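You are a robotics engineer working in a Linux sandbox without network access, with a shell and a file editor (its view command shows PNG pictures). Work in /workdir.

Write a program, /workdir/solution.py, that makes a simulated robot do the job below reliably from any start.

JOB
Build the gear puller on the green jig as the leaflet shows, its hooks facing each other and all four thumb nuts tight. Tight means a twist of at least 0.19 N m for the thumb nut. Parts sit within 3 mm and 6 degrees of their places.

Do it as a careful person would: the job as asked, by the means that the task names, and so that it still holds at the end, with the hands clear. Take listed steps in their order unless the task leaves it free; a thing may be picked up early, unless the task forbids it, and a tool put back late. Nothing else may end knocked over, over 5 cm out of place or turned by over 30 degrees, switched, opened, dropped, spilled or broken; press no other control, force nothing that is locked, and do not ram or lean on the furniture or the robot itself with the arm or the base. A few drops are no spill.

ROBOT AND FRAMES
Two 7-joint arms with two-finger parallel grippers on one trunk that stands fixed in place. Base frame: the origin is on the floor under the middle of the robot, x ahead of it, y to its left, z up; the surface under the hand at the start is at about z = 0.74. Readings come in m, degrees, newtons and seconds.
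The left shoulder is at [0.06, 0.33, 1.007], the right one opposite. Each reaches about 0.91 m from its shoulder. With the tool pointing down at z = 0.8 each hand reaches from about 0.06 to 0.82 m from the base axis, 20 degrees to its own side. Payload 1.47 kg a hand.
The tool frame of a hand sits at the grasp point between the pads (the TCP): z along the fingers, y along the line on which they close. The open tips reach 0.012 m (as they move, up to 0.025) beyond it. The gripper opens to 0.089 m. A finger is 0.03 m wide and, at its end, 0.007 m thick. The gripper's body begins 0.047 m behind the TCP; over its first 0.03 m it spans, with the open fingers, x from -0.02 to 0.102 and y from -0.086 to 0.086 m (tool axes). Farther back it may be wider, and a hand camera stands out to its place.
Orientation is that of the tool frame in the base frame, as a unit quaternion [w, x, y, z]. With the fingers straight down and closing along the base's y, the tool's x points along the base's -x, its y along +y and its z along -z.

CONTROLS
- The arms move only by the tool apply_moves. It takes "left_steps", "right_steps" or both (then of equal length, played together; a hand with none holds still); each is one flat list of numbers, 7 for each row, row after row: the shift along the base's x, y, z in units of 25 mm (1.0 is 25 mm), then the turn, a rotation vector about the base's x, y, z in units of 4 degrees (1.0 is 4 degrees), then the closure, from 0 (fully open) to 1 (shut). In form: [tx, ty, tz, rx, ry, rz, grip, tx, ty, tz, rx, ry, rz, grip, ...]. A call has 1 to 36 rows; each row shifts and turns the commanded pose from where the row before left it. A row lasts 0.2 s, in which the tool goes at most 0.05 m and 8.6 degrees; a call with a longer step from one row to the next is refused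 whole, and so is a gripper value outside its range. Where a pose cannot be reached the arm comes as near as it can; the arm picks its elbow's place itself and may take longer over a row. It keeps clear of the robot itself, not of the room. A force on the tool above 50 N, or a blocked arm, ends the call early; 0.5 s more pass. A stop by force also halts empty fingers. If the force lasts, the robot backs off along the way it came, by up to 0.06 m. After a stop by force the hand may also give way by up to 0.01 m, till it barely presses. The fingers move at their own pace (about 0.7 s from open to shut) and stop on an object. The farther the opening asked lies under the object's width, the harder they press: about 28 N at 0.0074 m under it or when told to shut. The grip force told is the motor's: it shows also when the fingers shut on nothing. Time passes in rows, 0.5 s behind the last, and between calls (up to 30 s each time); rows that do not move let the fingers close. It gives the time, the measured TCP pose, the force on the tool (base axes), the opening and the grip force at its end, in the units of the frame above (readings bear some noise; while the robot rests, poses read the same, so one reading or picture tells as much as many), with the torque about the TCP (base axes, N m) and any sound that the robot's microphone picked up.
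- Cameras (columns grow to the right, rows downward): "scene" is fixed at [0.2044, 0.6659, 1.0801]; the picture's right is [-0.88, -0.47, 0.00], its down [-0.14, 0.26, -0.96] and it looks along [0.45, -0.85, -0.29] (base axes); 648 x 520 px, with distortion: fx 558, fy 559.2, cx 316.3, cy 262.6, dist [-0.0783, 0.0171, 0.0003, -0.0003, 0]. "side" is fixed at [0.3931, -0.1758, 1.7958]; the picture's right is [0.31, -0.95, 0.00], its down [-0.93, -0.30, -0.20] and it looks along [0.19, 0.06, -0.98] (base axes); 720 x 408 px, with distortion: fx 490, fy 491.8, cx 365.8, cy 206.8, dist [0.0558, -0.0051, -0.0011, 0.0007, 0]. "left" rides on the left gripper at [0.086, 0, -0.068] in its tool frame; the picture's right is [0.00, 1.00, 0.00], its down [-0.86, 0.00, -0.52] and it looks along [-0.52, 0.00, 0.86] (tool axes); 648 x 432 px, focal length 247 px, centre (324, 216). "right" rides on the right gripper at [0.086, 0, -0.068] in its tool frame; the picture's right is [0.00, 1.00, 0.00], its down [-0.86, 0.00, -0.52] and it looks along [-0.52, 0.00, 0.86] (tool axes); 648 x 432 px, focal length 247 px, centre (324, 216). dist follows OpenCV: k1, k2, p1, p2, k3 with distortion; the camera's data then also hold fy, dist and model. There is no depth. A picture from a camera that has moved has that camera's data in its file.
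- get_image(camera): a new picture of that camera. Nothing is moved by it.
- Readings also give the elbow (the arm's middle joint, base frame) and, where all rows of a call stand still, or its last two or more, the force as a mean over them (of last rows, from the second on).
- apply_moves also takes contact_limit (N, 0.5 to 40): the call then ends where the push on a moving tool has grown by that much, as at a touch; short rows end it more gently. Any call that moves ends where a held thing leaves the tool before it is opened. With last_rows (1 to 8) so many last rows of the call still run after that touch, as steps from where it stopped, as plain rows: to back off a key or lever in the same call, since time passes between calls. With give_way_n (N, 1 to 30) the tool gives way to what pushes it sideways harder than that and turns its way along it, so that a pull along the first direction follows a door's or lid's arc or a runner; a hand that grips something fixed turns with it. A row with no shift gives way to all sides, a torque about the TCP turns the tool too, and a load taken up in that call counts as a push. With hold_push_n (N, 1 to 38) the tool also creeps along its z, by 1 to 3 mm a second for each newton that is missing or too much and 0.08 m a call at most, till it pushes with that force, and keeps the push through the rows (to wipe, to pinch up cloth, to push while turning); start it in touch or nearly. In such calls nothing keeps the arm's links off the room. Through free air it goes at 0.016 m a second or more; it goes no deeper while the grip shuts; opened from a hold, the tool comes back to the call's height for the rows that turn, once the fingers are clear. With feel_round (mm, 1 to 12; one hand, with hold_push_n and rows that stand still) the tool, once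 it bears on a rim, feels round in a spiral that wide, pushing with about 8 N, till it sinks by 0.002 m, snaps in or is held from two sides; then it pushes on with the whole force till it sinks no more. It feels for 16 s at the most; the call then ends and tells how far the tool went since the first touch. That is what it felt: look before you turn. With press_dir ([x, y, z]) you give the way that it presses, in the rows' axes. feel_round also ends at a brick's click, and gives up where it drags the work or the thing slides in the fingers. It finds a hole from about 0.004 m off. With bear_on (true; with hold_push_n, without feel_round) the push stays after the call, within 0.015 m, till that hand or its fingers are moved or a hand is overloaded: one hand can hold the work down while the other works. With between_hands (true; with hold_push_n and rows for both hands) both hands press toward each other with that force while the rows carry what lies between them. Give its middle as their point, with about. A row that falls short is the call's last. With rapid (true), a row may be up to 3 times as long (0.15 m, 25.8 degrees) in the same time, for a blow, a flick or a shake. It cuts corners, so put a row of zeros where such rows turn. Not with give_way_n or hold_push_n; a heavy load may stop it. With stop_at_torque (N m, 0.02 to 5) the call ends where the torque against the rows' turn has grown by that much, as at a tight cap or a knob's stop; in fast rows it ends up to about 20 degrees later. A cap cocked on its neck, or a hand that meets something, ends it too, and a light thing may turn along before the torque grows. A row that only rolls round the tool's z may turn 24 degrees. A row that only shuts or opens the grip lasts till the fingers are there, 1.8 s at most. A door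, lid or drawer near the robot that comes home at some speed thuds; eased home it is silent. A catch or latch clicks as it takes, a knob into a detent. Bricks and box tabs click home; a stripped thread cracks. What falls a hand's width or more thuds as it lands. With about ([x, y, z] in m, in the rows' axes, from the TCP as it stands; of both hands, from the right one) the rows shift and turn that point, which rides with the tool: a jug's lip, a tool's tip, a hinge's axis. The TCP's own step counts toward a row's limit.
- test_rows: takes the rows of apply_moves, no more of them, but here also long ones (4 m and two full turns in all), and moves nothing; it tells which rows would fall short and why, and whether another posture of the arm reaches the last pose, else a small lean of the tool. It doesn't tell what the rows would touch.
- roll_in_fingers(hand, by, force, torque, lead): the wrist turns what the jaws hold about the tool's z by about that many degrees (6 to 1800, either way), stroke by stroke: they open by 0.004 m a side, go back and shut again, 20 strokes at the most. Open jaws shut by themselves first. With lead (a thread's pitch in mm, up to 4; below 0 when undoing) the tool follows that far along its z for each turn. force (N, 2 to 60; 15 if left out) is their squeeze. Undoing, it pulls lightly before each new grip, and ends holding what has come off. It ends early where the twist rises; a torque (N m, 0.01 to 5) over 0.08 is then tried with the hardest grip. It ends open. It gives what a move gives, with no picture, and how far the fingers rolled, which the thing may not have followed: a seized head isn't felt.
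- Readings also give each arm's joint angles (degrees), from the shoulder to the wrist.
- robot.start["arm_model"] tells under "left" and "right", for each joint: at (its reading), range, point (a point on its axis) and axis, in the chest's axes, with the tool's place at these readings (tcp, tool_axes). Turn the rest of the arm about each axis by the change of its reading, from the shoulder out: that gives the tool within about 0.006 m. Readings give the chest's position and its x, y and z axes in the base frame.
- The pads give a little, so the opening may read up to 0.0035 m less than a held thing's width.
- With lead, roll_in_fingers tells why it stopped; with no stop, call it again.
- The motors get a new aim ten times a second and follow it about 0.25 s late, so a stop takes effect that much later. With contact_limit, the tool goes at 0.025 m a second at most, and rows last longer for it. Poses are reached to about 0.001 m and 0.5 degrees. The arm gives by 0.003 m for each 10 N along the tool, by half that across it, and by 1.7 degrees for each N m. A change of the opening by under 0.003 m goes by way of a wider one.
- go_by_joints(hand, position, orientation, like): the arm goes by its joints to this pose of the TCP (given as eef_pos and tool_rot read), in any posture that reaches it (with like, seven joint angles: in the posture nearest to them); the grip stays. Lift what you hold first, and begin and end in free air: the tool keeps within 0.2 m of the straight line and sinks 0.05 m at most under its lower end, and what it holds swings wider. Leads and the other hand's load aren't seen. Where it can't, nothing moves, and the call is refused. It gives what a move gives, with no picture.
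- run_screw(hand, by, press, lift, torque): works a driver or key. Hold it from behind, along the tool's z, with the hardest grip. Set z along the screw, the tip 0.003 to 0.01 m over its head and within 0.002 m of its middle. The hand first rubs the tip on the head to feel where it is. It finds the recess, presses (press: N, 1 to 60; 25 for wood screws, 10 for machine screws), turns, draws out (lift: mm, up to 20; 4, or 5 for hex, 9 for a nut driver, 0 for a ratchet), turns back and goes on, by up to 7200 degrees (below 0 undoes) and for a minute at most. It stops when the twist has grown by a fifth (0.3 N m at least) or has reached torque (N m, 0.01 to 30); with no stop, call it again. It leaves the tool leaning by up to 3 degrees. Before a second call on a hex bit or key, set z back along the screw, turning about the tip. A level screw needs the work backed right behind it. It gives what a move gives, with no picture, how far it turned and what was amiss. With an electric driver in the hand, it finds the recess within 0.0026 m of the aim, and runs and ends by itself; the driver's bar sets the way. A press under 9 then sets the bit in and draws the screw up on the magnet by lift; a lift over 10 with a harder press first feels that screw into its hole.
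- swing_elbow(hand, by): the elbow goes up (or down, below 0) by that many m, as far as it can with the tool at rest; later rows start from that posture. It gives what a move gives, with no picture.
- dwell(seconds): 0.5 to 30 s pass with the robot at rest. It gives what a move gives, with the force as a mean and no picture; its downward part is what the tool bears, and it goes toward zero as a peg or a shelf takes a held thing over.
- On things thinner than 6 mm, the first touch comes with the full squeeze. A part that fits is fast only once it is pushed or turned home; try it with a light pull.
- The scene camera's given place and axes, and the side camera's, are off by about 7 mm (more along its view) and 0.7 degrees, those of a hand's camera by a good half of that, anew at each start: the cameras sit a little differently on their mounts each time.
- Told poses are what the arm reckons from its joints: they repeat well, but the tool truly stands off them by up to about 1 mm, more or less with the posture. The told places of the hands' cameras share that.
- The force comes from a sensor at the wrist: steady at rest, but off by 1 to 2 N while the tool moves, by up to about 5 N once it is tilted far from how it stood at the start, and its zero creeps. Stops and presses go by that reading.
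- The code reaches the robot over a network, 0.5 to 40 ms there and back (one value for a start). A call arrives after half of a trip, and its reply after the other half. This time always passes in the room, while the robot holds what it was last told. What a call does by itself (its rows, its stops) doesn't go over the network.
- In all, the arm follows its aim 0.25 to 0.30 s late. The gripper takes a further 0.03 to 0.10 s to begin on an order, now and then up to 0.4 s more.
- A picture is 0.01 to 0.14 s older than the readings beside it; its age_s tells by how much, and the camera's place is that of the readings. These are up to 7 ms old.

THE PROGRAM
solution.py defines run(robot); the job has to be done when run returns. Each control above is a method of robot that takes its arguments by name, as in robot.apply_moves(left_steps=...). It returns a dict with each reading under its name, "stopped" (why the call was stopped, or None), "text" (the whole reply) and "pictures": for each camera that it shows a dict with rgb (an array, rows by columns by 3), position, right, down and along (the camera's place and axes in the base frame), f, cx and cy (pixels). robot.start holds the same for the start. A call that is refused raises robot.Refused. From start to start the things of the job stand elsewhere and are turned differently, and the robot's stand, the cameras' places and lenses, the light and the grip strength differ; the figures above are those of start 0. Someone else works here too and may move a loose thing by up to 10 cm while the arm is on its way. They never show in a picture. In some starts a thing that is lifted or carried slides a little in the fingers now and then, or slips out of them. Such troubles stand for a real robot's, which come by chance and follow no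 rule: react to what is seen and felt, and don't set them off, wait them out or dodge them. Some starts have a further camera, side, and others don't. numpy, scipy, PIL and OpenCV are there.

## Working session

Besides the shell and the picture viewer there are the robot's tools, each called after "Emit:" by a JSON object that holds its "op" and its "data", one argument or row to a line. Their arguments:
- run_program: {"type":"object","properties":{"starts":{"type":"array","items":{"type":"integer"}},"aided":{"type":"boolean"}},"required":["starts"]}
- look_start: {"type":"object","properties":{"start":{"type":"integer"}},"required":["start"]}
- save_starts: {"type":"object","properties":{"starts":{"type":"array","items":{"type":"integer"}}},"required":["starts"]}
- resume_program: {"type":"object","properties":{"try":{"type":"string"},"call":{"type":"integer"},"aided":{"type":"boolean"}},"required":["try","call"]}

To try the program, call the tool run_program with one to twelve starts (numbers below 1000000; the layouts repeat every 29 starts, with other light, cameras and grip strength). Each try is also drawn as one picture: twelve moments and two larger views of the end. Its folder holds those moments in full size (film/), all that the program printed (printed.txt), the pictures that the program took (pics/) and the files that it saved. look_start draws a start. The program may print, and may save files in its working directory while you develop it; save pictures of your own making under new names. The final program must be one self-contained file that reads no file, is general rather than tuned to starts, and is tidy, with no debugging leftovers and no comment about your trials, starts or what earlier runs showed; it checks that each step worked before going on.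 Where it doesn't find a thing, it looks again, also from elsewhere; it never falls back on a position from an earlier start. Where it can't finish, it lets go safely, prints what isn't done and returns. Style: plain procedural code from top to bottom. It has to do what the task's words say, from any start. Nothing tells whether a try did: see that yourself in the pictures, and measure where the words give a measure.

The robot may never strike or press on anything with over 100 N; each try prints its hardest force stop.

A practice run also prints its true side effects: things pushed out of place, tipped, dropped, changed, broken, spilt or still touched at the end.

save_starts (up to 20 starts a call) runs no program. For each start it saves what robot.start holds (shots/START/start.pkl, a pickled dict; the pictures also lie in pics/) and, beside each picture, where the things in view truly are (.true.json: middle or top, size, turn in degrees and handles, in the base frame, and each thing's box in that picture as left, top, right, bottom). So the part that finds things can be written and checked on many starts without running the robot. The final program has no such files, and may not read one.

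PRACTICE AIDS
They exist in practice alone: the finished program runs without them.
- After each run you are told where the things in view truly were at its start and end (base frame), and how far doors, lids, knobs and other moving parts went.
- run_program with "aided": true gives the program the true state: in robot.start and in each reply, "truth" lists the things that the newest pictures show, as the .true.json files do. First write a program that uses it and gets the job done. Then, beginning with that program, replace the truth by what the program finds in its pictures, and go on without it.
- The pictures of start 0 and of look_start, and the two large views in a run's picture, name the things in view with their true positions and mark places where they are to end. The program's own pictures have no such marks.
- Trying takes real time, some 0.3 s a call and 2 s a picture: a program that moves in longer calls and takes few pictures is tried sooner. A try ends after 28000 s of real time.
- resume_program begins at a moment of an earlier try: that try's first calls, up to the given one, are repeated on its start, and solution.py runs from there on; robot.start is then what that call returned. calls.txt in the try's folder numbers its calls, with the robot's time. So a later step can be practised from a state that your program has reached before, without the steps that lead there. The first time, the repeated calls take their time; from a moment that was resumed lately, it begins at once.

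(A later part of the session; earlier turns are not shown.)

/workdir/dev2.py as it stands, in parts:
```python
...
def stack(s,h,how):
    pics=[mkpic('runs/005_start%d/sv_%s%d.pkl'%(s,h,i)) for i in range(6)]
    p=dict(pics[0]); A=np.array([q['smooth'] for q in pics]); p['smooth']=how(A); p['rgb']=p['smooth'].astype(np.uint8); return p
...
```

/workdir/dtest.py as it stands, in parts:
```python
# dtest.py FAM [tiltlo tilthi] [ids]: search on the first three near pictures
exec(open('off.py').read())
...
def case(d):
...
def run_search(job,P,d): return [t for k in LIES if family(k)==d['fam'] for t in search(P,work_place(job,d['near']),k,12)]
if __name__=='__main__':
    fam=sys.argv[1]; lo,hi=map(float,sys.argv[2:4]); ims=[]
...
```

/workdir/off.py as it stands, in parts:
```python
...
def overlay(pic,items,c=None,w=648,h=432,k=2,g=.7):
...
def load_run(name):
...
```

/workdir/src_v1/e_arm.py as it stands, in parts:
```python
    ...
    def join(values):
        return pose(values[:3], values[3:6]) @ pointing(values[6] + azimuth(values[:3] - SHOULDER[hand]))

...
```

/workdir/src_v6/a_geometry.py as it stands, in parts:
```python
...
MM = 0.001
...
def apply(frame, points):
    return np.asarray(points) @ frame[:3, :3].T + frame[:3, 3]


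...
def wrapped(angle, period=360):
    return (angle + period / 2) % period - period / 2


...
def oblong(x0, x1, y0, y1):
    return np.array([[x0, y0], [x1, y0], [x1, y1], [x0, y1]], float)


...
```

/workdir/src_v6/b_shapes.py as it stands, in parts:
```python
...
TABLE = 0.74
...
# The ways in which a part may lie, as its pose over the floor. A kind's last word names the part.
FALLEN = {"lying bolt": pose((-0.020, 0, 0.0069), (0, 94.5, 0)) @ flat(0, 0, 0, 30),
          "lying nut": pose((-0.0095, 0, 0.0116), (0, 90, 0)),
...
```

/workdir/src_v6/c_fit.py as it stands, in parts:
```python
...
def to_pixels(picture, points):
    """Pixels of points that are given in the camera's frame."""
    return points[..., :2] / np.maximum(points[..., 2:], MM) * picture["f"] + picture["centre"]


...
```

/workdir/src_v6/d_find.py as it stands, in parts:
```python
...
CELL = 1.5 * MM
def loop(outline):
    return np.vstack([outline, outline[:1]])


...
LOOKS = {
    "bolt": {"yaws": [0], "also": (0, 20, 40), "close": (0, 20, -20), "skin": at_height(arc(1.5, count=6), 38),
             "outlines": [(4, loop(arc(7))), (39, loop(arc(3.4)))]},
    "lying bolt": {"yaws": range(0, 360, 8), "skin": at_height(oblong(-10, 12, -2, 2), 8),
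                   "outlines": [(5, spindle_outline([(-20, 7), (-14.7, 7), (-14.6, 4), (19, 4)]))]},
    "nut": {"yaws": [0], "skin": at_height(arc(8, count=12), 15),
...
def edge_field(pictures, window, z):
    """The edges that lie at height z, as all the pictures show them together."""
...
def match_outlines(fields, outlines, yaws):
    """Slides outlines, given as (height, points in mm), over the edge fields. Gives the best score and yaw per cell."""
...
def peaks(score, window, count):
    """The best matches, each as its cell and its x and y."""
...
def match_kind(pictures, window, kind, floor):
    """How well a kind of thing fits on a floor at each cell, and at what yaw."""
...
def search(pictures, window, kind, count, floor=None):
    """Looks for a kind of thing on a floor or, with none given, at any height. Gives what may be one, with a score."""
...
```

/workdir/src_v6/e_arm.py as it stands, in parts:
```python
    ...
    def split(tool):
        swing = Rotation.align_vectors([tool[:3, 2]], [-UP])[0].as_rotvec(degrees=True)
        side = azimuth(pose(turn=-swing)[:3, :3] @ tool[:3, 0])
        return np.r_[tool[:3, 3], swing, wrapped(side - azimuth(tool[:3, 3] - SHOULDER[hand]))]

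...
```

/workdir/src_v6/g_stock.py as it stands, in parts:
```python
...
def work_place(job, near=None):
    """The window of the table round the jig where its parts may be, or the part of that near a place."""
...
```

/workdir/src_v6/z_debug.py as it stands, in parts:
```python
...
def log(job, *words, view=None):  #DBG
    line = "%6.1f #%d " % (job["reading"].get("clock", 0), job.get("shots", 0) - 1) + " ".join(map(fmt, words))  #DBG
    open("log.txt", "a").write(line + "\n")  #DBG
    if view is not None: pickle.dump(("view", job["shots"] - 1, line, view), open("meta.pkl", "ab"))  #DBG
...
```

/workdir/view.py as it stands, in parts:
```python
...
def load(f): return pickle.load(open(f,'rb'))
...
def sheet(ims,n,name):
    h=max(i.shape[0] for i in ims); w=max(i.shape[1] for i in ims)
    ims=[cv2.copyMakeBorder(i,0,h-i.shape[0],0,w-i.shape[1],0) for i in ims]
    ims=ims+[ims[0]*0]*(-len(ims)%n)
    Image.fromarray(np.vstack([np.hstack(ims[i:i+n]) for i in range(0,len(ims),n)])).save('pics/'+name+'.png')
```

View /workdir/pics/mbolt.png

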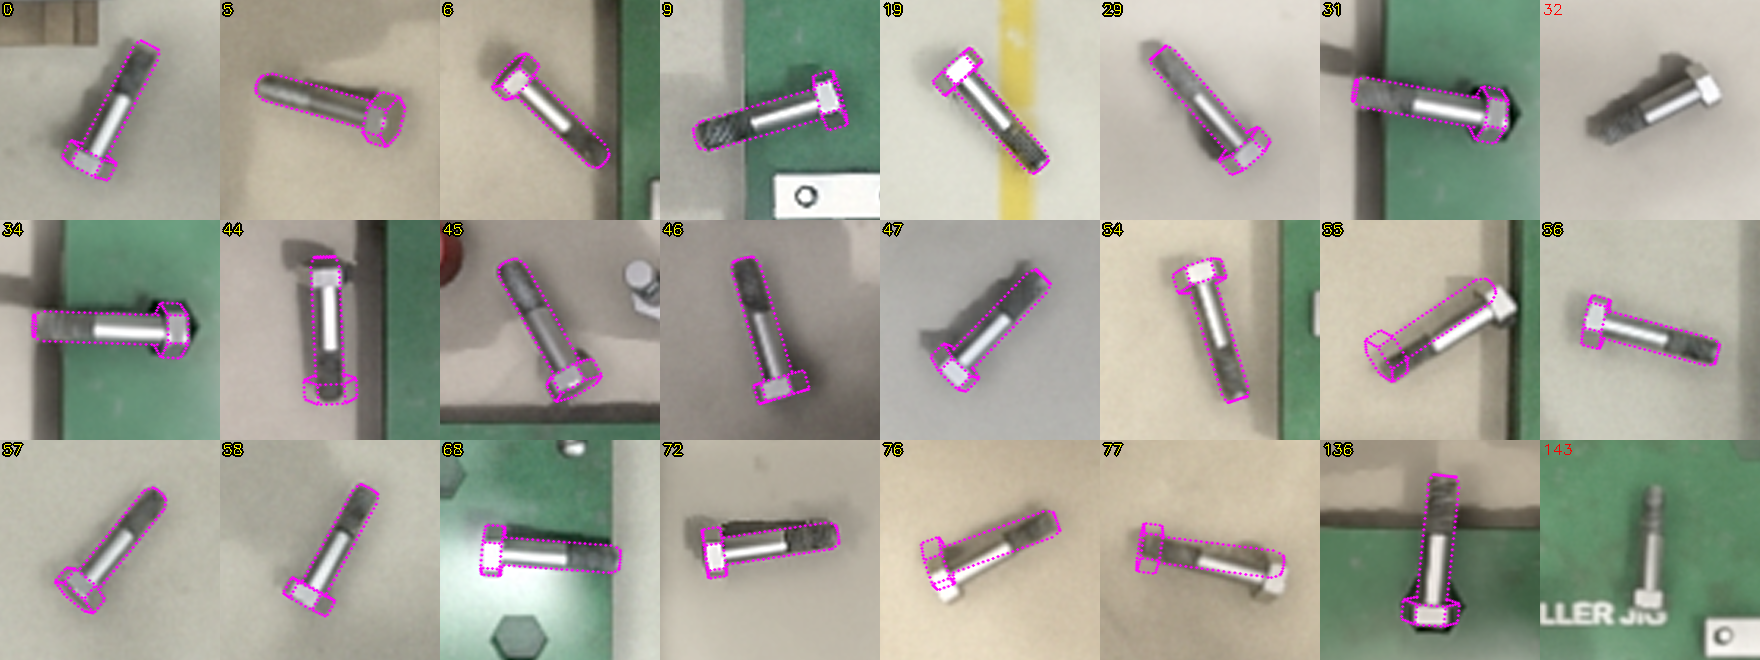

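View /workdir/pics/mnut.png

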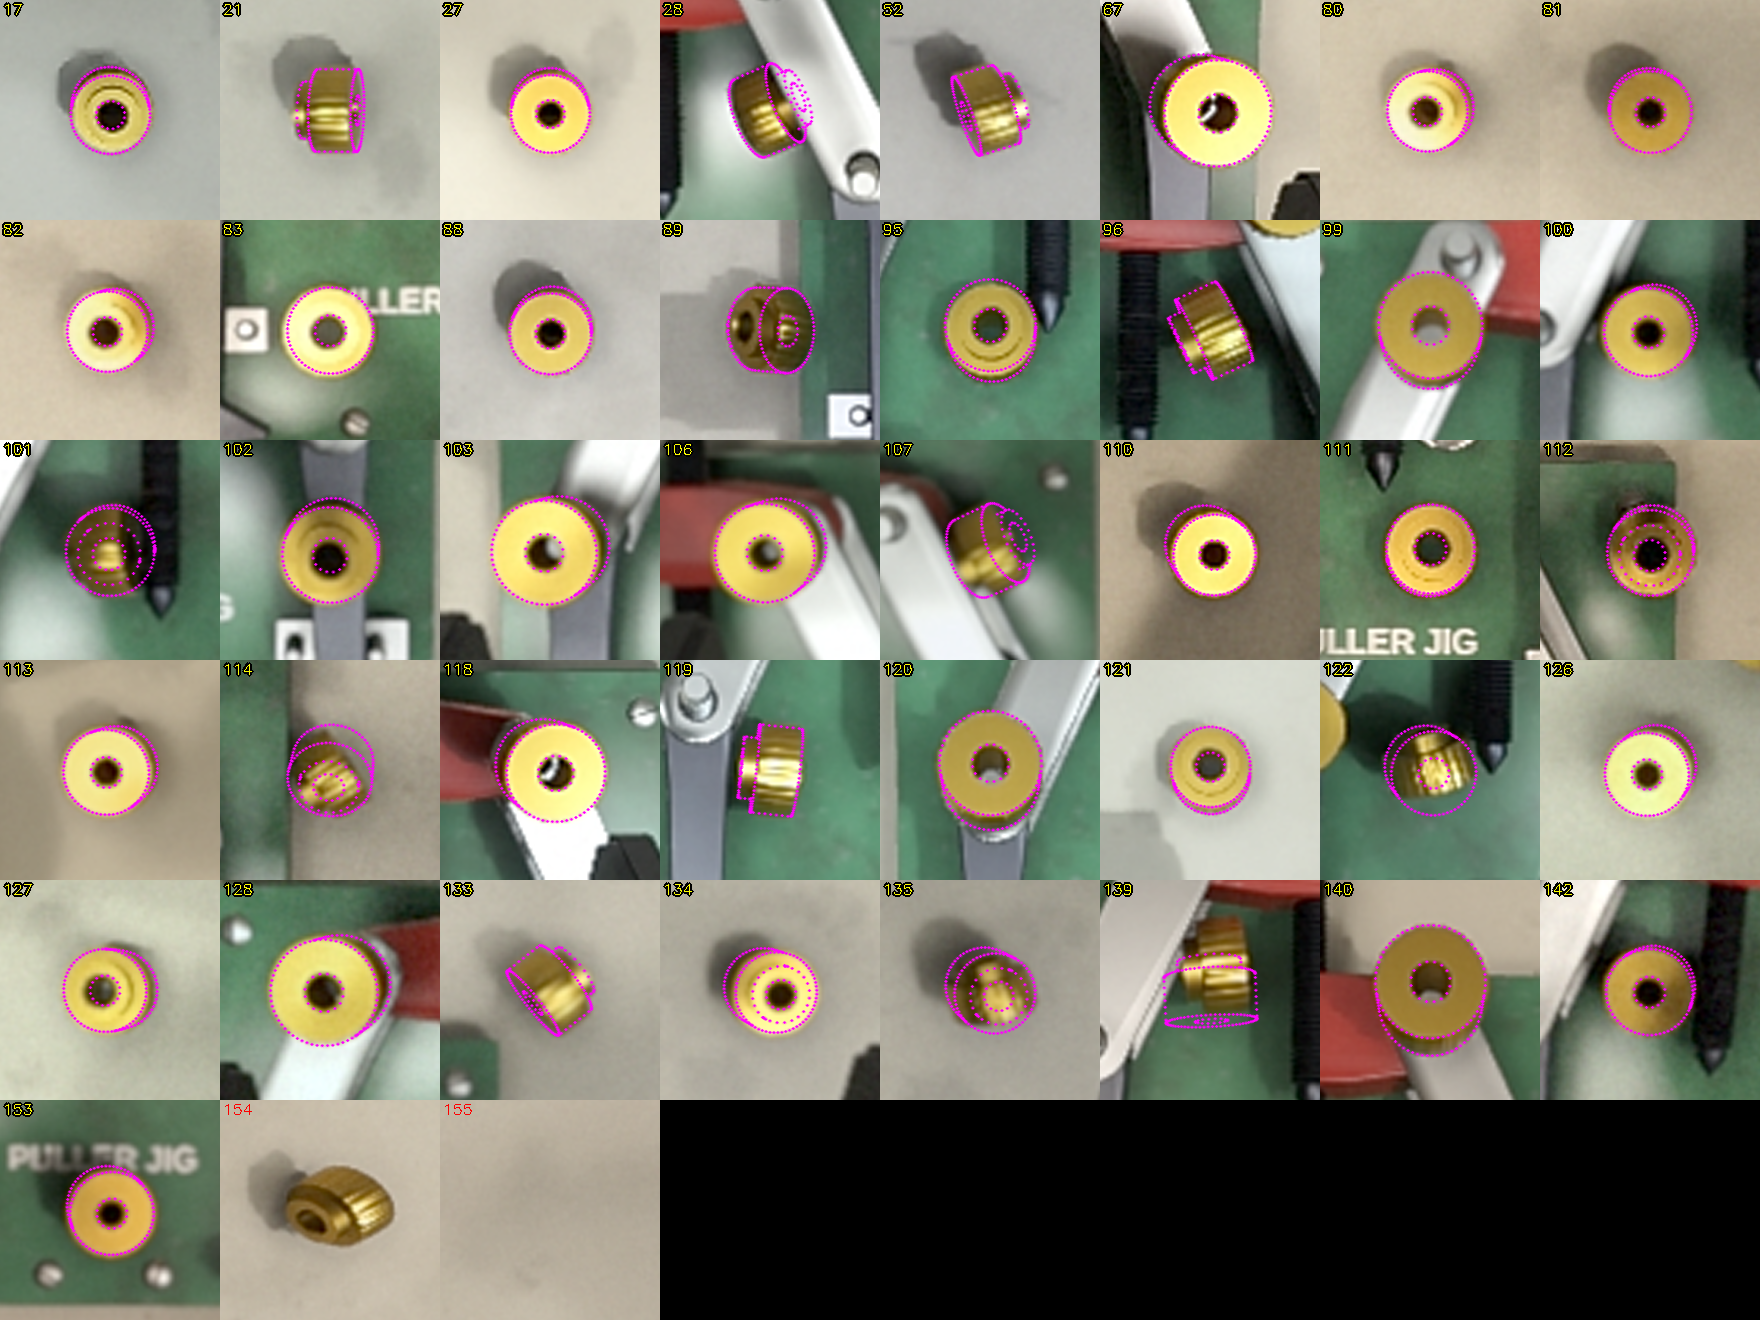

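```bash
cd /workdir && awk '$1>1170 && $1<1184 || $1>1371 && $1<1397' runs/020_start103/log.txt | cut -c1-200; for s in 100 102 103 104 105 106 107 108 109 110 111; do echo $s $(grep -h 'stop_at_torque' runs/020_start$s/log.txt | awk '{h=$4; for(i=1;i<=NF;i++) if($i=="op") f[h]=$(i+2)} END{for(k in f) printf "%s:%s ",k,f[k]}') $(grep tighten runs/020_start$s/log.txt | awk '{printf "%s%s", ($4=="0.13"?"s":($4=="0.26"?"f":"t")), ($6=="True"?"!":"")}' | tr -d ' '); done; grep -l roll_in_fingers runs/*/calls.txt
```

```text
1171.9 #77    . r rows 13 {'rapid': False, 'stop_at_torque': 0.24} (590.0 139.5 803.9 y50.9 t0.4,0.2) F [-4.5 0.70 1.3] M [0.02 0.11 0.14] op 23.9 19.8   
1171.9 #77 tighten 0.26 0.02 False []
1173.3 #77    . r rows 1  (590.0 139.5 803.9 y50.9 t0.3,0.1) F [0.10 0.00 0.70] M [0.02 0.01 -0.01] op 30.7 0.1   
1174.2 #77    . r rows 2 {'rapid': True} (593.0 137.4 804.0 y86.6 t-0.0,0.0) F [0.50 0.20 0.40] M [-0.02 0.08 0.01] op 30.7 0.1   
1175.2 #77    . r rows 1  (590.7 137.9 804.2 y86.8 t0.3,0.2) F [-3.9 -1.1 1.7] M [0.01 0.09 0.02] op 23.9 20   
1179.1 #77    . r rows 13 {'rapid': False, 'stop_at_torque': 0.25} (590.3 139.8 804.1 y50.9 t0.3,-0.1) F [-4.0 0.10 1.8] M [0.00 0.05 0.11] op 23.9 19.7   
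1179.1 #77 tighten 0.26 0.01 False []
1180.5 #77    . r rows 1  (590.2 139.9 804.1 y50.9 t0.2,-0.1) F [0.20 -0.10 0.70] M [0.03 0.03 0.00] op 30.7 0.2   
1181.4 #77    . r rows 2 {'rapid': True} (593.3 137.4 803.8 y74.5 t0.3,0.0) F [0.20 0.20 0.90] M [-0.02 0.05 0.00] op 30.7 0.2   
1182.3 #77    . r rows 1  (590.6 138.8 803.6 y74.7 t0.5,0.1) F [-4.6 -0.10 2.0] M [-0.02 0.09 0.03] op 23.6 19.7   
1183.3 #77    . r rows 13 {'rapid': False, 'stop_at_torque': 0.165} (590.5 139.0 803.5 y73.6 t0.3,0.1) F [-0.30 -0.20 1.0] M [0.04 0.08 -0.06] op 23.9 19.7 stopped in row 3 (right hand): the torque gr
1183.3 #77 tighten 0.195 0.03 True []
1372.8 #84    . r rows 13 {'rapid': False, 'stop_at_torque': 0.27} (590.2 28.1 804.5 y42.2 t-0.2,0.3) F [2.4 -2.3 1.2] M [0.00 0.14 0.11] op 23.9 19.6   
1372.8 #84 tighten 0.26 -0.01 False []
1373.7 #84    . r rows 1  (588.9 29.7 804.1 y41.7 t0.0,-0.1) F [0.70 -0.30 0.90] M [0.07 0.12 0.00] op 30.7 0.1   
1374.6 #84    . r rows 2 {'rapid': True} (588.6 30.1 803.8 y66.2 t0.1,-0.1) F [0.70 -0.20 0.60] M [0.05 0.13 0.01] op 30.7 0.1   
1375.6 #84    . r rows 1  (590.9 28.7 804.3 y66.1 t-0.1,-0.1) F [3.3 -0.50 0.80] M [0.00 0.06 0.01] op 23.9 19.5   
1380.3 #84    . r rows 13 {'rapid': False, 'stop_at_torque': 0.195} (590.1 28.1 804.3 y41.9 t-0.2,0.2) F [2.8 -2.6 1.0] M [0.00 0.11 0.11] op 23.9 20   
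1380.3 #84 tighten 0.195 0 False []
1381.5 #84    . r rows 1  (589.2 29.8 804.4 y41.8 t-0.2,0.2) F [0.40 -0.10 0.70] M [0.04 0.08 0.00] op 30.7 0   
1382.4 #84    . r rows 2 {'rapid': True} (588.6 30.2 803.5 y66.0 t0.0,-0.3) F [0.60 -0.10 0.50] M [0.03 0.12 -0.01] op 30.7 0.1   
1383.3 #84    . r rows 1  (590.8 28.9 803.9 y66.0 t-0.1,-0.3) F [3.6 -0.30 0.80] M [0.07 0.02 0.03] op 23.9 20.2   
1388.5 #84    . r rows 13 {'rapid': False, 'stop_at_torque': 0.155} (590.0 27.9 804.1 y41.8 t-0.3,0.1) F [2.6 -2.6 0.90] M [0.04 0.06 0.12] op 23.9 19.8   
1388.5 #84 tighten 0.195 0.04 False []
1389.4 #84    . r rows 1  (588.8 29.6 804.0 y41.8 t-0.3,0.0) F [0.20 0.00 0.80] M [0.02 0.05 0.00] op 30.7 0.1   
1390.5 #84    . r rows 2 {'rapid': True} (588.9 30.0 804.0 y65.8 t-0.1,-0.3) F [0.40 -0.20 0.50] M [0.05 0.09 0.00] op 30.7 0   
1391.4 #84    . r rows 1  (590.4 28.7 804.0 y65.8 t-0.5,0.1) F [3.4 -0.40 0.80] M [0.02 0.06 0.01] op 23.9 20.1   
1396.1 #84    . r rows 13 {'rapid': False, 'stop_at_torque': 0.185} (590.3 28.0 803.8 y42.1 t-0.0,0.1) F [2.3 -2.7 1.3] M [0.04 0.11 0.11] op 23.9 20.3   
1396.1 #84 tighten 0.195 0.01 False []
100 r:27.8 s!fff!f!s!f!f!s!ff!ff!s!f!f!
102 l:27.6 r:28.3 s!f!f!s!ffffffffft!s!fff!fffffft!s!fff!ff!
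103 l:20 r:19.5 s!ffffffffft!sssssssssssss!ffffffffft!s!ffffffffft!s!ffffffffftttttttttttt
104 l:27.7 r:27.4 s!ffffffffft!s!ffffffffftt!s!ffffffffft!s!ffffffffft!
105 r:27.9 s!fffffff!ff!s!f!ff!s!ffffff!ff!s!ff!f!
106 l:20 r:19.9 s!ffffffffft!s!fffff!fffft!s!fffffffffttttttttttt!s!fffffffffttt!
107 l:27.8 r:28.6 s!fffffff!f!s!f!f!s!ff!fff!s!ff!ff!
108 r:27.2 s!fff!fff!s!ffffffffft!s!f!f!ss!fffff!f!
109 l:27.8 r:27.7 s!ffffffffft!s!ffffffffftt!s!ffff!ffff!s!ffffffffft!
110 l:23 s!ffffff!ffft!s!ffff!ffffft!s!ffffffffftt!s!ffffffffftt!
111 r:27.9 s!f!f!s!f!f!s!f!f!s!f!f!
runs/006_start12/calls.txt
runs/008_start12/calls.txt
runs/013_start18/calls.txt
```

```bash
cd /workdir && cat torq.py | head -20; for r in runs/014_start* runs/015_start*; do g=$(grep -h 'stop_at_torque' $r/log.txt | tail -1 | awk '{for(i=1;i<=NF;i++) if($i=="op") print $(i+2)}'); python3 - "$r" "$g" <<'E'
import sys,re
r,g=sys.argv[1:3]
if not g or float(g)>24.5: sys.exit()
out=[]
for l in open(r+'/log.txt'):
    if 'STROKE' in l: out.append([])
    m=re.search(r"\('.nut', (-?[\d.]+)",l) or re.search(r"\(' nut', (-?[\d.]+)",l)
    if m and ' stroke ' in l: out[-1]=[(float(m.group(1)),'')]
    if m and ' tighten ' in l: out[-1].append((float(m.group(1)),('t' if '0.195' in l else '')+('!' if 'True' in l else '')))
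for o in out:
    if o: print(r[5:],g,' '.join('%d%s'%((o[0][0]-y+180)%360-180,f) for y,f in o[1:]))
E
done
```

```text
import sys,re,glob,numpy as np
num=lambda s:[float(x) for x in s.split()]
rows=[]
for r in sorted(sum([glob.glob('runs/%s*'%a) for a in sys.argv[1:]],[])):
    L=open(r+'/log.txt').read().split('\n'); cur=None; out=[]
    for i,l in enumerate(L):
        if ' STROKE ' in l: cur=dict(pace=l.split()[-1],hand=L[i+1].split()[3],M=[],F=[],res='',rel=[],g=0); out.append(cur)
        if ' tighten ' in l:
            w=l.split(); e=L[i-1]; free=L[i-3]
            M=num(re.search(r'M \[(.*?)\]',e).group(1)); M0=num(re.search(r'M \[(.*?)\]',free).group(1))
            F=np.array(num(re.search(r'F \[(.*?)\]',e).group(1)))-num(re.search(r'F \[(.*?)\]',free).group(1))
            g=float(re.search(r'op [\d.]+ ([\d.]+)',e).group(1)); cur['g']=g
            cur['res']+=('F' if w[5]=='True' else '.') if float(w[3])>.2 else ('T' if w[5]=='True' else 'x')
            if w[5]=='False': cur['M'].append(M[2]-M0[2]); cur['F'].append(np.hypot(*F[:2])); rows.append((r,M[2]-M0[2],np.hypot(*F[:2]),F[2],g,len(cur['res'])))
            t=re.findall(r"', ([-\d.]+), 0",l)
            if len(t)==2: cur['rel'].append(float(t[1])-float(t[0]))
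    for c in out:
        rel=np.degrees(np.unwrap(np.radians(c['rel']))) if c['rel'] else [0]
        print(r[5:],c['hand'],c['pace'],'g%.0f'%c['g'],c['res'].ljust(15),'M',' '.join('%d'%round(m*100) for m in c['M']).ljust(28),'F',' '.join('%.0f'%m for m in c['F']).ljust(18),'turn',' '.join('%d'%(rel[0]-x) for x in rel))
014_start25 19.1 17 19 20 20 22 23 23 24 25 25t!
014_start25 19.1 14 15 16 17 18 19 20 21 21 22t!
014_start25 19.1 12 13 15 16 17 18 19 19 20 21t!
014_start25 19.1 
014_start3 23.1 22 25 26 27 28 28 29 30 30 31t!
014_start3 23.1 6 8 9 10 11 12 12 13 14 14t 14t!
014_start3 23.1 13 14 15 16 17 18 19 20 21 21t!
014_start3 23.1 16 20 21 22 23 24 25 25 26 26t!
015_start25 23.6 17 18 19 20 21 22 23 23 24 23t!
015_start25 23.6 12 13 15 16 16 17 18 19 19 20t 20t 21t 21t 22t 22t
015_start25 23.6 15 16 18 19 20 21 21 22 23! 23t!
015_start25 23.6 17 18 19 20 21 21 22 23 24 24t 25t!
```

```bash
cd /workdir && cat exp_ratchet.py | head -50; ls runs | grep -E '^01[36]'; grep -hE 'RAT|ratchet|test' runs/016*/log.txt | cut -c1-150 | head -70
```

```text
def run(robot):
    job = {"robot": robot, "reading": robot.start, "grip": {"left": 1.0, "right": 0.0}, "mount": dict.fromkeys(HANDS, MOUNT)}
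    job["aim"] = {hand: tool_of(job, hand) for hand in HANDS}
    hand = "left"; t0 = tool_of(job, hand); axis = t0[:3, 3].copy()
    stroke = {"hand": hand, "axis": axis, "start": swung(raised(t0, 0.002), axis, 100), "angle": 300, "pace": 24, "high": 0}
    def trial(tag, gap, goal, pace, span, sense=1):
        work_fingers(job, hand, NUT_GAP); twist(job, stroke, 130, 24); free = job["reading"]["left_moment"][2]
        work_fingers(job, hand, gap); pre = job["reading"]["left_moment"][2] - free; g = job["reading"]["left_finger_force"]
        got = twist(job, stroke, 130 + sense * span, pace, stop_at_torque=goal)
        t = nut_truth(job, stroke)
        log(job, "TRIAL", tag, "grip", g, "goal", goal, "pre", pre, got, "end M", job["reading"]["left_moment"][2] - free, (job["reading"]["stopped"] or "")[:17], t, "rel", (t[1][1] - t[0][1]) % 360 if len(t) == 2 else None)
    log(job, "START", nut_truth(job, stroke))
    weak = 0.0195
    for goal in (0.1, 0.12, 0.14, 0.16, 0.18, 0.2): trial("weak", weak, goal, 2, 36)
    for _ in range(14): trial("weak", weak, 0.26, 3, 36)
    for goal in (0.16, 0.18, 0.2, 0.22, 0.24, 0.26, 0.28, 0.4, 0.4): trial("strong", 0, goal, 2, 36)
    for goal in (0.1, 0.14, 0.18, 0.22, 0.26, 0.4): trial("undo", 0, goal, 2, 24, -1)
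    let_go(job, hand, 0.035)
013_start18
016_start11
```

```bash
cd /workdir && grep -hE 'START|TRIAL' runs/016*/log.txt | sed -e 's/\[(.*)\]//' | cut -c1-110; grep -hE 'stroke ' runs/015_start25/log.txt | cut -c1-120 | head -12
```

```text
 500.1 #-1 START 
 505.4 #-1 TRIAL weak grip 13.9 goal 0.1 pre -0.01 True end M -0.06 stopped in row 6   rel 280
 511.4 #-1 TRIAL weak grip 13.9 goal 0.12 pre 0 True end M -0.05 stopped in row 8   rel 275
 517.8 #-1 TRIAL weak grip 16.6 goal 0.14 pre 0.01 True end M -0.06 stopped in row 9   rel 274
 526.0 #-1 TRIAL weak grip 16.6 goal 0.16 pre 0 True end M -0.05 stopped in row 13  rel 271
 536.3 #-1 TRIAL weak grip 16.1 goal 0.18 pre 0.02 False end M 0.09   rel 269
 545.7 #-1 TRIAL weak grip 17 goal 0.2 pre 0.01 False end M 0.09   rel 268
 553.0 #-1 TRIAL weak grip 16.2 goal 0.26 pre 0.02 False end M 0.1   rel 267
 561.1 #-1 TRIAL weak grip 13.4 goal 0.26 pre 0.03 False end M 0.1   rel 266
 569.5 #-1 TRIAL weak grip 13.4 goal 0.26 pre 0.03 False end M 0.09   rel 266
 577.6 #-1 TRIAL weak grip 16.2 goal 0.26 pre 0.01 False end M 0.1   rel 265
 585.4 #-1 TRIAL weak grip 16.1 goal 0.26 pre 0 False end M 0.09   rel 264
 593.5 #-1 TRIAL weak grip 15.8 goal 0.26 pre 0.02 False end M 0.11   rel 264
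 601.6 #-1 TRIAL weak grip 13 goal 0.26 pre 0.01 False end M 0.09   rel 264
 608.5 #-1 TRIAL weak grip 13.5 goal 0.26 pre 0 False end M 0.08   rel 263
 615.8 #-1 TRIAL weak grip 14.2 goal 0.26 pre 0.13 False end M 0.12   rel 263
 624.0 #-1 TRIAL weak grip 13.7 goal 0.26 pre 0.02 False end M 0.13   rel 262
 632.6 #-1 TRIAL weak grip 13.2 goal 0.26 pre 0.01 False end M 0.1   rel 261
 641.1 #-1 TRIAL weak grip 15.3 goal 0.26 pre 0 False end M 0.14   rel 261
 649.9 #-1 TRIAL weak grip 15.3 goal 0.26 pre 0 False end M 0.12   rel 260
 657.8 #-1 TRIAL weak grip 15.6 goal 0.26 pre 0.03 False end M 0.18   rel 261
 661.7 #-1 TRIAL strong grip 28.2 goal 0.16 pre 0.04 True end M -0.06 stopped in row 3   rel 261
 665.4 #-1 TRIAL strong grip 27.9 goal 0.18 pre 0.01 True end M -0.09 stopped in row 3   rel 260
 669.3 #-1 TRIAL strong grip 28.2 goal 0.2 pre 0.01 True end M -0.09 stopped in row 3   rel 260
 675.4 #-1 TRIAL strong grip 28.2 goal 0.22 pre 0.03 True end M -0.08 stopped in row 8   rel 259
 684.6 #-1 TRIAL strong grip 27.6 goal 0.24 pre 0.04 False end M 0.18   rel 259
 693.6 #-1 TRIAL strong grip 27.6 goal 0.26 pre 0.05 False end M 0.2   rel 257
 702.9 #-1 TRIAL strong grip 27.5 goal 0.28 pre 0.05 False end M 0.14   rel 256
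 711.4 #-1 TRIAL strong grip 27.7 goal 0.4 pre 0.07 False end M 0.15   rel 255
 720.1 #-1 TRIAL strong grip 28.1 goal 0.4 pre 0.04 False end M 0.11   rel 254
 724.6 #-1 TRIAL undo grip 28 goal 0.1 pre 0.03 True end M 0.15 stopped in row 3   rel 255
 728.3 #-1 TRIAL undo grip 27.2 goal 0.14 pre 0.04 True end M 0.16 stopped in row 3   rel 254
 732.7 #-1 TRIAL undo grip 27.7 goal 0.18 pre 0.05 True end M 0.14 stopped in row 3   rel 255
 737.8 #-1 TRIAL undo grip 27.9 goal 0.22 pre 0.04 True end M 0.15 stopped in row 6   rel 255
 743.0 #-1 TRIAL undo grip 28 goal 0.26 pre 0.02 True end M 0.13 stopped in row 8   rel 255
 750.7 #-1 TRIAL undo grip 27.4 goal 0.4 pre 0.02 False end M -0.15   rel 264
 577.3 #52 stroke False 7.07 [('bolt', -98.0, 0.767), (' nut', 164.0, 0.791)]
 587.9 #52 stroke False 6.65 [('bolt', -99.0, 0.767), (' nut', 44.0, 0.791)]
 597.8 #52 stroke False 6.24 [('bolt', -99.0, 0.767), (' nut', -75.0, 0.79)]
 607.3 #52 stroke False 5.82 [('bolt', -99.0, 0.767), (' nut', 166.0, 0.79)]
 617.7 #52 stroke False 5.4 [('bolt', -99.0, 0.767), (' nut', 46.0, 0.789)]
 628.0 #52 stroke False 4.99 [('bolt', -99.0, 0.767), (' nut', -73.0, 0.789)]
 639.2 #52 stroke False 4.57 [('bolt', -99.0, 0.767), (' nut', 168.0, 0.789)]
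 650.3 #52 stroke False 4.15 [('bolt', -99.0, 0.767), (' nut', 48.0, 0.788)]
 659.9 #52 stroke False 3.74 [('bolt', -99.0, 0.767), (' nut', -71.0, 0.788)]
 669.6 #52 stroke False 3.32 [('bolt', -99.0, 0.767), (' nut', 169.0, 0.787)]
 679.7 #52 stroke False 2.9 [('bolt', -99.0, 0.767), (' nut', 50.0, 0.787)]
 690.0 #52 stroke False 2.49 [('bolt', -99.0, 0.767), (' nut', -70.0, 0.786)]
```

```bash
cd /workdir && python3 - <<'E'
import pickle
D=pickle.load(open('dropset.pkl','rb'))[:156]
def T(name,c,yaw,z): return dict(name=name,centre=c,yaw=yaw,tilt=0,foot_top_z=[z,z+.01])
O=[T('puller bolt',[.864,.371,.76],0,.74),T('puller bolt',[.657,.128,.76],0,.74),T('puller bolt',[.781,.057,.76],0,.74)]+[T('link strap',[x,y,.757],a,.755) for x,y,a in((.624,.202,-95),(.676,.196,-99),(.727,.189,-94),(.779,.182,-97))]
for n,near in((12,[.70,.13]),(54,[.65,.21]),(63,[.65,.18])):
    import numpy as np
    D.append(dict(run='020_start101',n=n,fam='bolt',near=np.array(near),true=dict(name='puller bolt',centre=[.681,.219,.763],yaw=89,tilt=90),others=O))
pickle.dump(D,open('dropset.pkl','wb')); print(len(D))
E
cat > ctest.py <<'E'
# coarse-only test: score of the true peak and of the best other peaks
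exec(open('dtest.py').read().split("if __name__")[0])
import functools
@functools.lru_cache(None)
def cached(n): return case(D[n])
def coarse(n,kind,fn):
    d=D[n]; job,P=cached(n); w=work_place(job,d['near']); H=TABLE+np.array([0,13,28,42])*MM
    S,Y=np.stack([fn(P,w,kind,h) for h in H],axis=-1); c=np.array(d['true']['centre'])
    pk=[(S[cell].max(),np.hypot(x-c[0],y-c[1]),Y[cell][S[cell].argmax()],H[S[cell].argmax()]) for cell,x,y in peaks(S.max(2),w,40)]
    r=next((i for i,p in enumerate(pk) if p[1]<.008),None)
    f=max(p[0] for p in pk if p[1]>.02)
    return r,(pk[r] if r is not None else (0,0,0,0)),f
def report(ids,kind,fn):
    R=[coarse(n,kind,fn) for n in ids]
    print(' '.join('%d:r%s/%.2f/%.2f/y%d'%(n,r,p[0],f,wrapped(p[2]-D[n]['true']['yaw'])) for n,(r,p,f) in zip(ids,R)))
    print('mean true %.3f mean false %.3f rank0 %d rank<5 %d of %d'%(np.mean([p[0] for _,p,_ in R]),np.mean([f for *_,f in R]),sum(r==0 for r,*_ in R),sum(r is not None and r<5 for r,*_ in R),len(R)),flush=True)
LB=[n for n,d in enumerate(D) if d['fam']=='bolt' and d['true']['tilt']>45]
LN=[n for n,d in enumerate(D) if d['fam']=='nut' and 45<d['true']['tilt']<150]
E
cat > t1.py <<'E'
exec(open('ctest.py').read())
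t=time.time(); report(LB,'lying bolt',match_kind); print(time.time()-t)
base=LOOKS['lying bolt']['outlines']
LOOKS['lying bolt']['outlines']=base+[(10,np.array([[-14,y],[3,y]])) for y in (1.8,-1.8)]+[(10,loop(oblong(-20,-14.7,-3.6,3.6)))]
report(LB,'lying bolt',match_kind)
E
python3 t1.py
```

```text
159
0:r3/0.47/0.53/y84 5:r2/0.44/0.57/y-101 6:r12/0.40/0.53/y-90 9:r5/0.39/0.47/y-103 19:r0/0.54/0.45/y84 29:r3/0.44/0.53/y-75 31:r3/0.44/0.51/y88 32:r16/0.39/0.49/y88 34:r4/0.43/0.50/y-90 44:r2/0.47/0.56/y-84 45:r6/0.37/0.56/y84 46:r1/0.47/0.48/y-99 47:r2/0.43/0.46/y-86 54:r1/0.48/0.48/y-95 55:r4/0.44/0.52/y-96 56:r2/0.44/0.46/y-82 57:r0/0.44/0.43/y-83 58:r0/0.45/0.42/y-85 68:r4/0.41/0.49/y-82 72:r0/0.46/0.45/y85 76:r2/0.40/0.45/y-101 77:r0/0.42/0.41/y-88 136:r0/0.50/0.45/y89 143:r2/0.43/0.46/y85 156:r21/0.32/0.42/y87 157:rNone/0.00/0.58/y-89 158:r25/0.29/0.63/y87
mean true 0.412 mean false 0.493 rank0 6 rank<5 20 of 27
13.180773735046387
0:r0/0.44/0.43/y92 5:r1/0.42/0.46/y-101 6:r1/0.43/0.44/y-98 9:r0/0.45/0.42/y-103 19:r0/0.51/0.44/y84 29:r0/0.44/0.44/y-83 31:r0/0.48/0.41/y88 32:r3/0.39/0.43/y-96 34:r0/0.48/0.42/y-90 44:r1/0.49/0.50/y92 45:r3/0.38/0.41/y84 46:r0/0.50/0.37/y-99 47:r0/0.45/0.35/y-86 54:r0/0.48/0.40/y-95 55:r0/0.45/0.42/y80 56:r0/0.46/0.39/y-82 57:r0/0.44/0.39/y-83 58:r0/0.43/0.36/y-85 68:r0/0.45/0.43/y-82 72:r0/0.45/0.36/y93 76:r0/0.38/0.33/y-93 77:r0/0.45/0.33/y80 136:r0/0.49/0.40/y89 143:r0/0.46/0.42/y77 156:r9/0.34/0.39/y87 157:r17/0.32/0.48/y95 158:r17/0.31/0.54/y87
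mean true 0.436 mean false 0.414 rank0 19 rank<5 24 of 27
```

```bash
cd /workdir && cat > t1.py <<'E'
exec(open('ctest.py').read())
def seg(z,*pts): return (z,np.array(pts,float))
def along(z,x0,x1,y): return [seg(z,(x0,s*y),(x1,s*y)) for s in (1,-1)]
def cross(z,x,y0,y1): return [seg(z,(x,y0),(x,y1))]
SH=along(5,-14.6,19,4); HS=along(5,-20,-14.7,7); ST=along(10,-14,3,1.8); FA=along(10,-20,-14.7,3.6)
END=cross(10,-20,-7,7); SHO=cross(10,-14.7,-7,-2)+cross(10,-14.7,2,7); TIP=cross(5,19,-4,4); TH=cross(10,3,-3,3)
def groups(G):
    def fn(P,w,kind,floor):
        F={z:edge_field(P,w,floor+z*MM) for z in (5,10)}; best,by=-1,0
        spec=None
        rows,cols=F[5].shape; size=[fft.next_fast_len(c+40) for c in (rows,cols)]; SP={z:fft.fft2(f,size) for z,f in F.items()}
        for yaw in range(0,360,8):
            sc=1
            for gi,g in enumerate(G):
                key=(id(G),gi,yaw,tuple(size))
                if key not in C:
                    pat,count={z:np.zeros(size,np.complex64) for z in F},0
                    for z,o in g:
                        c=(o@[1,1j])*np.exp(1j*np.radians(yaw))*MM/CELL; way=np.r_[0,np.abs(np.diff(c)).cumsum()]
                        p=np.interp(np.linspace(0,way[-1],int(3*way[-1])+2),way,c); m,s=(p[1:]+p[:-1])/2,np.diff(p)
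                        np.add.at(pat[z],(m.real.round().astype(int),m.imag.round().astype(int)),(s/abs(s))**2); count+=len(s)
                    if len(C)>400: C.clear()
                    C[key]={z:fft.fft2(pat[z]).conj()/count for z in F}
                sc=sc*np.maximum(fft.ifft2(sum(SP[z]*C[key][z] for z in F)).real[:rows,:cols],0.01)
            sc=sc**(1/len(G)); by=np.where(sc>best,yaw,by); best=np.maximum(best,sc)
        return best,by
    return fn
C={}
G1=[SH+HS+ST+FA+(END+SHO+TIP+TH)*3]
G2=[SH+HS+ST+FA,END+SHO+TIP+TH]
G3=[SH+ST,END+SHO+TIP+TH,HS+FA]
for G in (G1,G2,G3): report(LB,'lying bolt',groups(G))
E
time python3 t1.py
```

```text
0:r0/0.39/0.31/y92 5:r0/0.32/0.31/y-101 6:r0/0.33/0.32/y-98 9:r0/0.36/0.34/y-103 19:r0/0.47/0.38/y84 29:r1/0.31/0.36/y-83 31:r0/0.35/0.34/y88 32:r0/0.32/0.28/y-96 34:r0/0.36/0.36/y-90 44:r0/0.41/0.30/y92 45:r4/0.26/0.32/y84 46:r0/0.43/0.34/y-99 47:r0/0.29/0.28/y-78 54:r0/0.40/0.33/y-95 55:r0/0.40/0.32/y88 56:r0/0.36/0.31/y-82 57:r0/0.38/0.32/y-83 58:r0/0.35/0.29/y-85 68:r0/0.41/0.31/y-82 72:r0/0.41/0.32/y93 76:r1/0.30/0.33/y-93 77:r0/0.35/0.24/y80 136:r0/0.39/0.32/y89 143:r1/0.32/0.33/y77 156:r9/0.25/0.30/y95 157:r23/0.21/0.35/y95 158:r18/0.22/0.35/y87
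mean true 0.346 mean false 0.321 rank0 20 rank<5 24 of 27
0:r0/0.35/0.30/y92 5:r1/0.29/0.31/y-101 6:r4/0.28/0.32/y-98 9:r0/0.34/0.31/y-103 19:r0/0.44/0.35/y84 29:r6/0.20/0.36/y-83 31:r1/0.29/0.32/y88 32:r0/0.29/0.28/y-96 34:r1/0.31/0.33/y-82 44:r0/0.37/0.29/y92 45:rNone/0.00/0.28/y52 46:r0/0.40/0.33/y-99 47:r4/0.21/0.28/y-78 54:r0/0.37/0.32/y-95 55:r0/0.39/0.31/y88 56:r1/0.29/0.31/y-82 57:r0/0.36/0.32/y-83 58:r0/0.31/0.29/y-77 68:r0/0.40/0.29/y-82 72:r0/0.40/0.30/y93 76:r1/0.27/0.32/y-93 77:r0/0.29/0.21/y88 136:r0/0.35/0.31/y89 143:r2/0.24/0.30/y85 156:r12/0.22/0.30/y95 157:rNone/0.00/0.32/y-89 158:rNone/0.00/0.31/y-89
mean true 0.284 mean false 0.307 rank0 14 rank<5 22 of 27
0:r2/0.21/0.25/y108 5:r0/0.26/0.24/y-101 6:r0/0.28/0.23/y-98 9:r0/0.34/0.27/y-103 19:r0/0.42/0.24/y84 29:r2/0.22/0.30/y-83 31:r0/0.26/0.25/y96 32:r1/0.21/0.25/y-96 34:r0/0.31/0.27/y-82 44:r0/0.31/0.24/y92 45:r6/0.20/0.26/y76 46:r0/0.38/0.31/y-99 47:r4/0.18/0.25/y-78 54:r0/0.35/0.24/y-95 55:r0/0.26/0.25/y80 56:r0/0.27/0.26/y-82 57:r0/0.32/0.27/y-83 58:r0/0.29/0.28/y-85 68:r0/0.36/0.24/y-82 72:r0/0.26/0.24/y85 76:r0/0.27/0.21/y-93 77:r0/0.28/0.24/y80 136:r0/0.31/0.25/y89 143:r3/0.20/0.27/y77 156:r8/0.18/0.24/y87 157:rNone/0.00/0.24/y-89 158:rNone/0.00/0.26/y-89
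mean true 0.257 mean false 0.254 rank0 18 rank<5 23 of 27
real	0m40.501s
user	0m38.881s
sys	0m1.213s
```

```bash
cd /workdir && cat > t1.py <<'E'
exec(open('ctest.py').read())
base=LOOKS['lying bolt']['outlines']
LOOKS['lying bolt']['outlines']=base+[(10,np.array([[-14,y],[3,y]])) for y in (1.8,-1.8)]+[(10,loop(oblong(-20,-14.7,-3.6,3.6)))]
cur=[None]
@functools.lru_cache(2)
def first(run):
    get,_=load_run(run); return [get(i) for i in range(12)]
oc=coarse
def coarse(n,kind,fn): cur[0]=D[n]['run']; return oc(n,kind,fn)
def sub_field(P,w,kind,floor):
    L=LOOKS[kind]; F={z:edge_field(P,w,floor+z*MM)-edge_field(first(cur[0]),w,floor+z*MM) for z in {z for z,_ in L['outlines']}}
    return match_outlines(F,L['outlines'],L['yaws'])
def sub_score(P,w,kind,floor):
    s,y=match_kind(P,w,kind,floor); b,_=match_kind(first(cur[0]),w,kind,floor)
    return s-.6*cv2.dilate(b,np.ones((3,3))),y
def damp(P,w,kind,floor):
    L=LOOKS[kind]; F={}
    for z in {z for z,_ in L['outlines']}:
        a,b=edge_field(P,w,floor+z*MM),edge_field(first(cur[0]),w,floor+z*MM); u=a/(abs(a)+1e-6)
        old=np.max([(np.roll(b,(i,j),(0,1))*u.conj()).real for i in (-1,0,1) for j in (-1,0,1)],axis=0).clip(0)
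        F[z]=u*np.maximum(abs(a)-old,0)
    return match_outlines(F,L['outlines'],L['yaws'])
for fn in (sub_field,sub_score,damp): report(LB,'lying bolt',fn)
E
time python3 t1.py
```

```text
0:r0/0.44/0.32/y92 5:r0/0.42/0.28/y-101 6:r0/0.43/0.35/y-98 9:r0/0.51/0.34/y-103 19:r0/0.50/0.36/y84 29:r0/0.44/0.33/y-83 31:r0/0.52/0.30/y88 32:r0/0.38/0.31/y-96 34:r0/0.51/0.29/y-90 44:r0/0.43/0.37/y92 45:r0/0.39/0.32/y84 46:r0/0.51/0.25/y-99 47:r0/0.46/0.27/y-86 54:r0/0.45/0.32/y-95 55:r0/0.46/0.35/y80 56:r0/0.46/0.41/y-82 57:r0/0.44/0.32/y-83 58:r0/0.44/0.33/y-85 68:r0/0.48/0.34/y-82 72:r0/0.45/0.29/y93 76:r0/0.38/0.29/y-93 77:r0/0.45/0.32/y80 136:r0/0.59/0.34/y89 143:r0/0.46/0.38/y77 156:r0/0.43/0.36/y87 157:r1/0.42/0.48/y95 158:r1/0.38/0.54/y87
mean true 0.454 mean false 0.339 rank0 25 rank<5 27 of 27
0:r0/0.43/0.31/y92 5:r0/0.42/0.27/y-101 6:r0/0.38/0.35/y-98 9:r0/0.40/0.34/y-103 19:r0/0.42/0.29/y84 29:r0/0.44/0.30/y-83 31:r0/0.44/0.28/y88 32:r0/0.38/0.31/y-96 34:r0/0.44/0.27/y-90 44:r0/0.44/0.31/y92 45:r0/0.37/0.30/y84 46:r0/0.49/0.23/y-99 47:r0/0.44/0.24/y-86 54:r0/0.45/0.26/y-95 55:r0/0.44/0.33/y80 56:r0/0.45/0.35/y-82 57:r0/0.44/0.28/y-83 58:r0/0.42/0.28/y-85 68:r0/0.42/0.32/y-82 72:r0/0.45/0.26/y93 76:r0/0.38/0.26/y-93 77:r0/0.45/0.31/y80 136:r0/0.41/0.29/y89 143:r0/0.45/0.35/y77 156:r2/0.27/0.29/y87 157:r7/0.26/0.46/y95 158:r3/0.29/0.52/y87
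mean true 0.410 mean false 0.310 rank0 24 rank<5 26 of 27
0:r0/0.44/0.29/y92 5:r0/0.42/0.26/y-101 6:r0/0.43/0.30/y-98 9:r0/0.43/0.32/y-103 19:r0/0.46/0.30/y84 29:r0/0.44/0.25/y-83 31:r0/0.42/0.20/y88 32:r0/0.38/0.24/y-96 34:r0/0.42/0.20/y-90 44:r0/0.41/0.28/y92 45:r0/0.37/0.25/y84 46:r0/0.49/0.22/y-99 47:r0/0.44/0.19/y-86 54:r0/0.43/0.26/y-95 55:r0/0.44/0.27/y80 56:r0/0.46/0.33/y-82 57:r0/0.44/0.25/y-83 58:r0/0.42/0.23/y-85 68:r0/0.43/0.30/y-82 72:r0/0.44/0.22/y93 76:r0/0.38/0.25/y-93 77:r0/0.45/0.31/y80 136:r0/0.42/0.26/y89 143:r0/0.41/0.28/y77 156:r2/0.22/0.25/y95 157:r19/0.20/0.44/y95 158:r10/0.20/0.51/y87
mean true 0.403 mean false 0.276 rank0 24 rank<5 25 of 27
real	2m21.442s
user	2m19.062s
sys	0m1.040s
```

```bash
cd /workdir && cat > t1.py <<'E'
exec(open('ctest.py').read())
cur=[None]
@functools.lru_cache(2)
def first(run):
    get,_=load_run(run); return [get(i) for i in range(12)]
oc=coarse
def coarse(n,kind,fn): cur[0]=D[n]['run']; return oc(n,kind,fn)
def brass(P):
    out=[]
    for p in P:
        r,g,b=np.moveaxis(p['smooth']+12,2,0); y=np.minimum(r,g)/b
        out.append({**p,'smooth':np.dstack([y*100-25]*3).astype(np.float32)})
    return out
def mk(sub,col):
  def fn(P,w,kind,floor):
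    L=LOOKS[kind]; B=first(cur[0])
    if col: P,B=brass(P),(brass(B) if sub else 0)
    F={z:edge_field(P,w,floor+z*MM)-(edge_field(B,w,floor+z*MM) if sub else 0) for z in {z for z,_ in L['outlines']}}
    return match_outlines(F,L['outlines'],L['yaws'])
  return fn
print([(n,D[n]['true']['tilt']) for n in LN])
for a in ((0,0),(1,0),(0,1)): report(LN,'lying nut',mk(*a))
ims=[]
for n in LN:
    job,P=cached(n); c=np.array(D[n]['true']['centre'])
    for p,q in zip(P,brass(P)):
        u=to_pixels(p,apply(p['view'],c)); ims+= [overlay(p,[],u,60,60,2), overlay({'rgb':q['smooth'].clip(0,255)},[],u,60,60,2,1)]
sheet(ims,12,'m')
E
time python3 t1.py
```

```text
[(21, 90), (28, 99), (52, 90), (84, 90), (89, 135), (96, 90), (101, 78), (107, 99), (114, 90), (119, 90), (122, 90), (133, 90), (135, 90), (139, 90), (154, 90)]
21:r9/0.32/0.40/y90 28:r5/0.38/0.46/y96 52:r1/0.34/0.35/y92 84:rNone/0.00/0.42/y44 89:r5/0.35/0.41/y85 96:r13/0.32/0.42/y-86 101:rNone/0.00/0.40/y-17 107:r6/0.35/0.44/y-98 114:r20/0.29/0.43/y-53 119:r11/0.32/0.41/y-94 122:rNone/0.00/0.43/y-107 133:r28/0.30/0.41/y92 135:r29/0.30/0.42/y-16 139:rNone/0.00/0.48/y-7 154:rNone/0.00/0.35/y149
mean true 0.218 mean false 0.415 rank0 0 rank<5 1 of 15
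21:r10/0.31/0.45/y90 28:r8/0.39/0.51/y-74 52:r0/0.34/0.33/y-8 84:rNone/0.00/0.42/y44 89:r3/0.38/0.43/y25 96:r14/0.32/0.47/y-86 101:rNone/0.00/0.42/y-17 107:r7/0.35/0.43/y-98 114:r7/0.34/0.45/y-53 119:r16/0.32/0.43/y86 122:rNone/0.00/0.46/y-107 133:r23/0.32/0.41/y72 135:r24/0.30/0.49/y-16 139:r25/0.32/0.43/y-97 154:rNone/0.00/0.37/y149
mean true 0.246 mean false 0.435 rank0 1 rank<5 2 of 15
21:r0/0.45/0.31/y90 28:r1/0.39/0.40/y96 52:r0/0.47/0.31/y92 84:rNone/0.00/0.35/y44 89:r0/0.35/0.34/y125 96:r0/0.38/0.35/y-86 101:r0/0.38/0.32/y-97 107:r0/0.41/0.31/y-98 114:r0/0.39/0.34/y-93 119:r0/0.46/0.32/y-84 122:r0/0.44/0.35/y93 133:r0/0.33/0.30/y92 135:r0/0.40/0.35/y-96 139:r0/0.32/0.31/y-97 154:rNone/0.00/0.29/y149
mean true 0.345 mean false 0.330 rank0 12 rank<5 13 of 15
real	0m25.809s
user	0m24.557s
sys	0m0.324s
```

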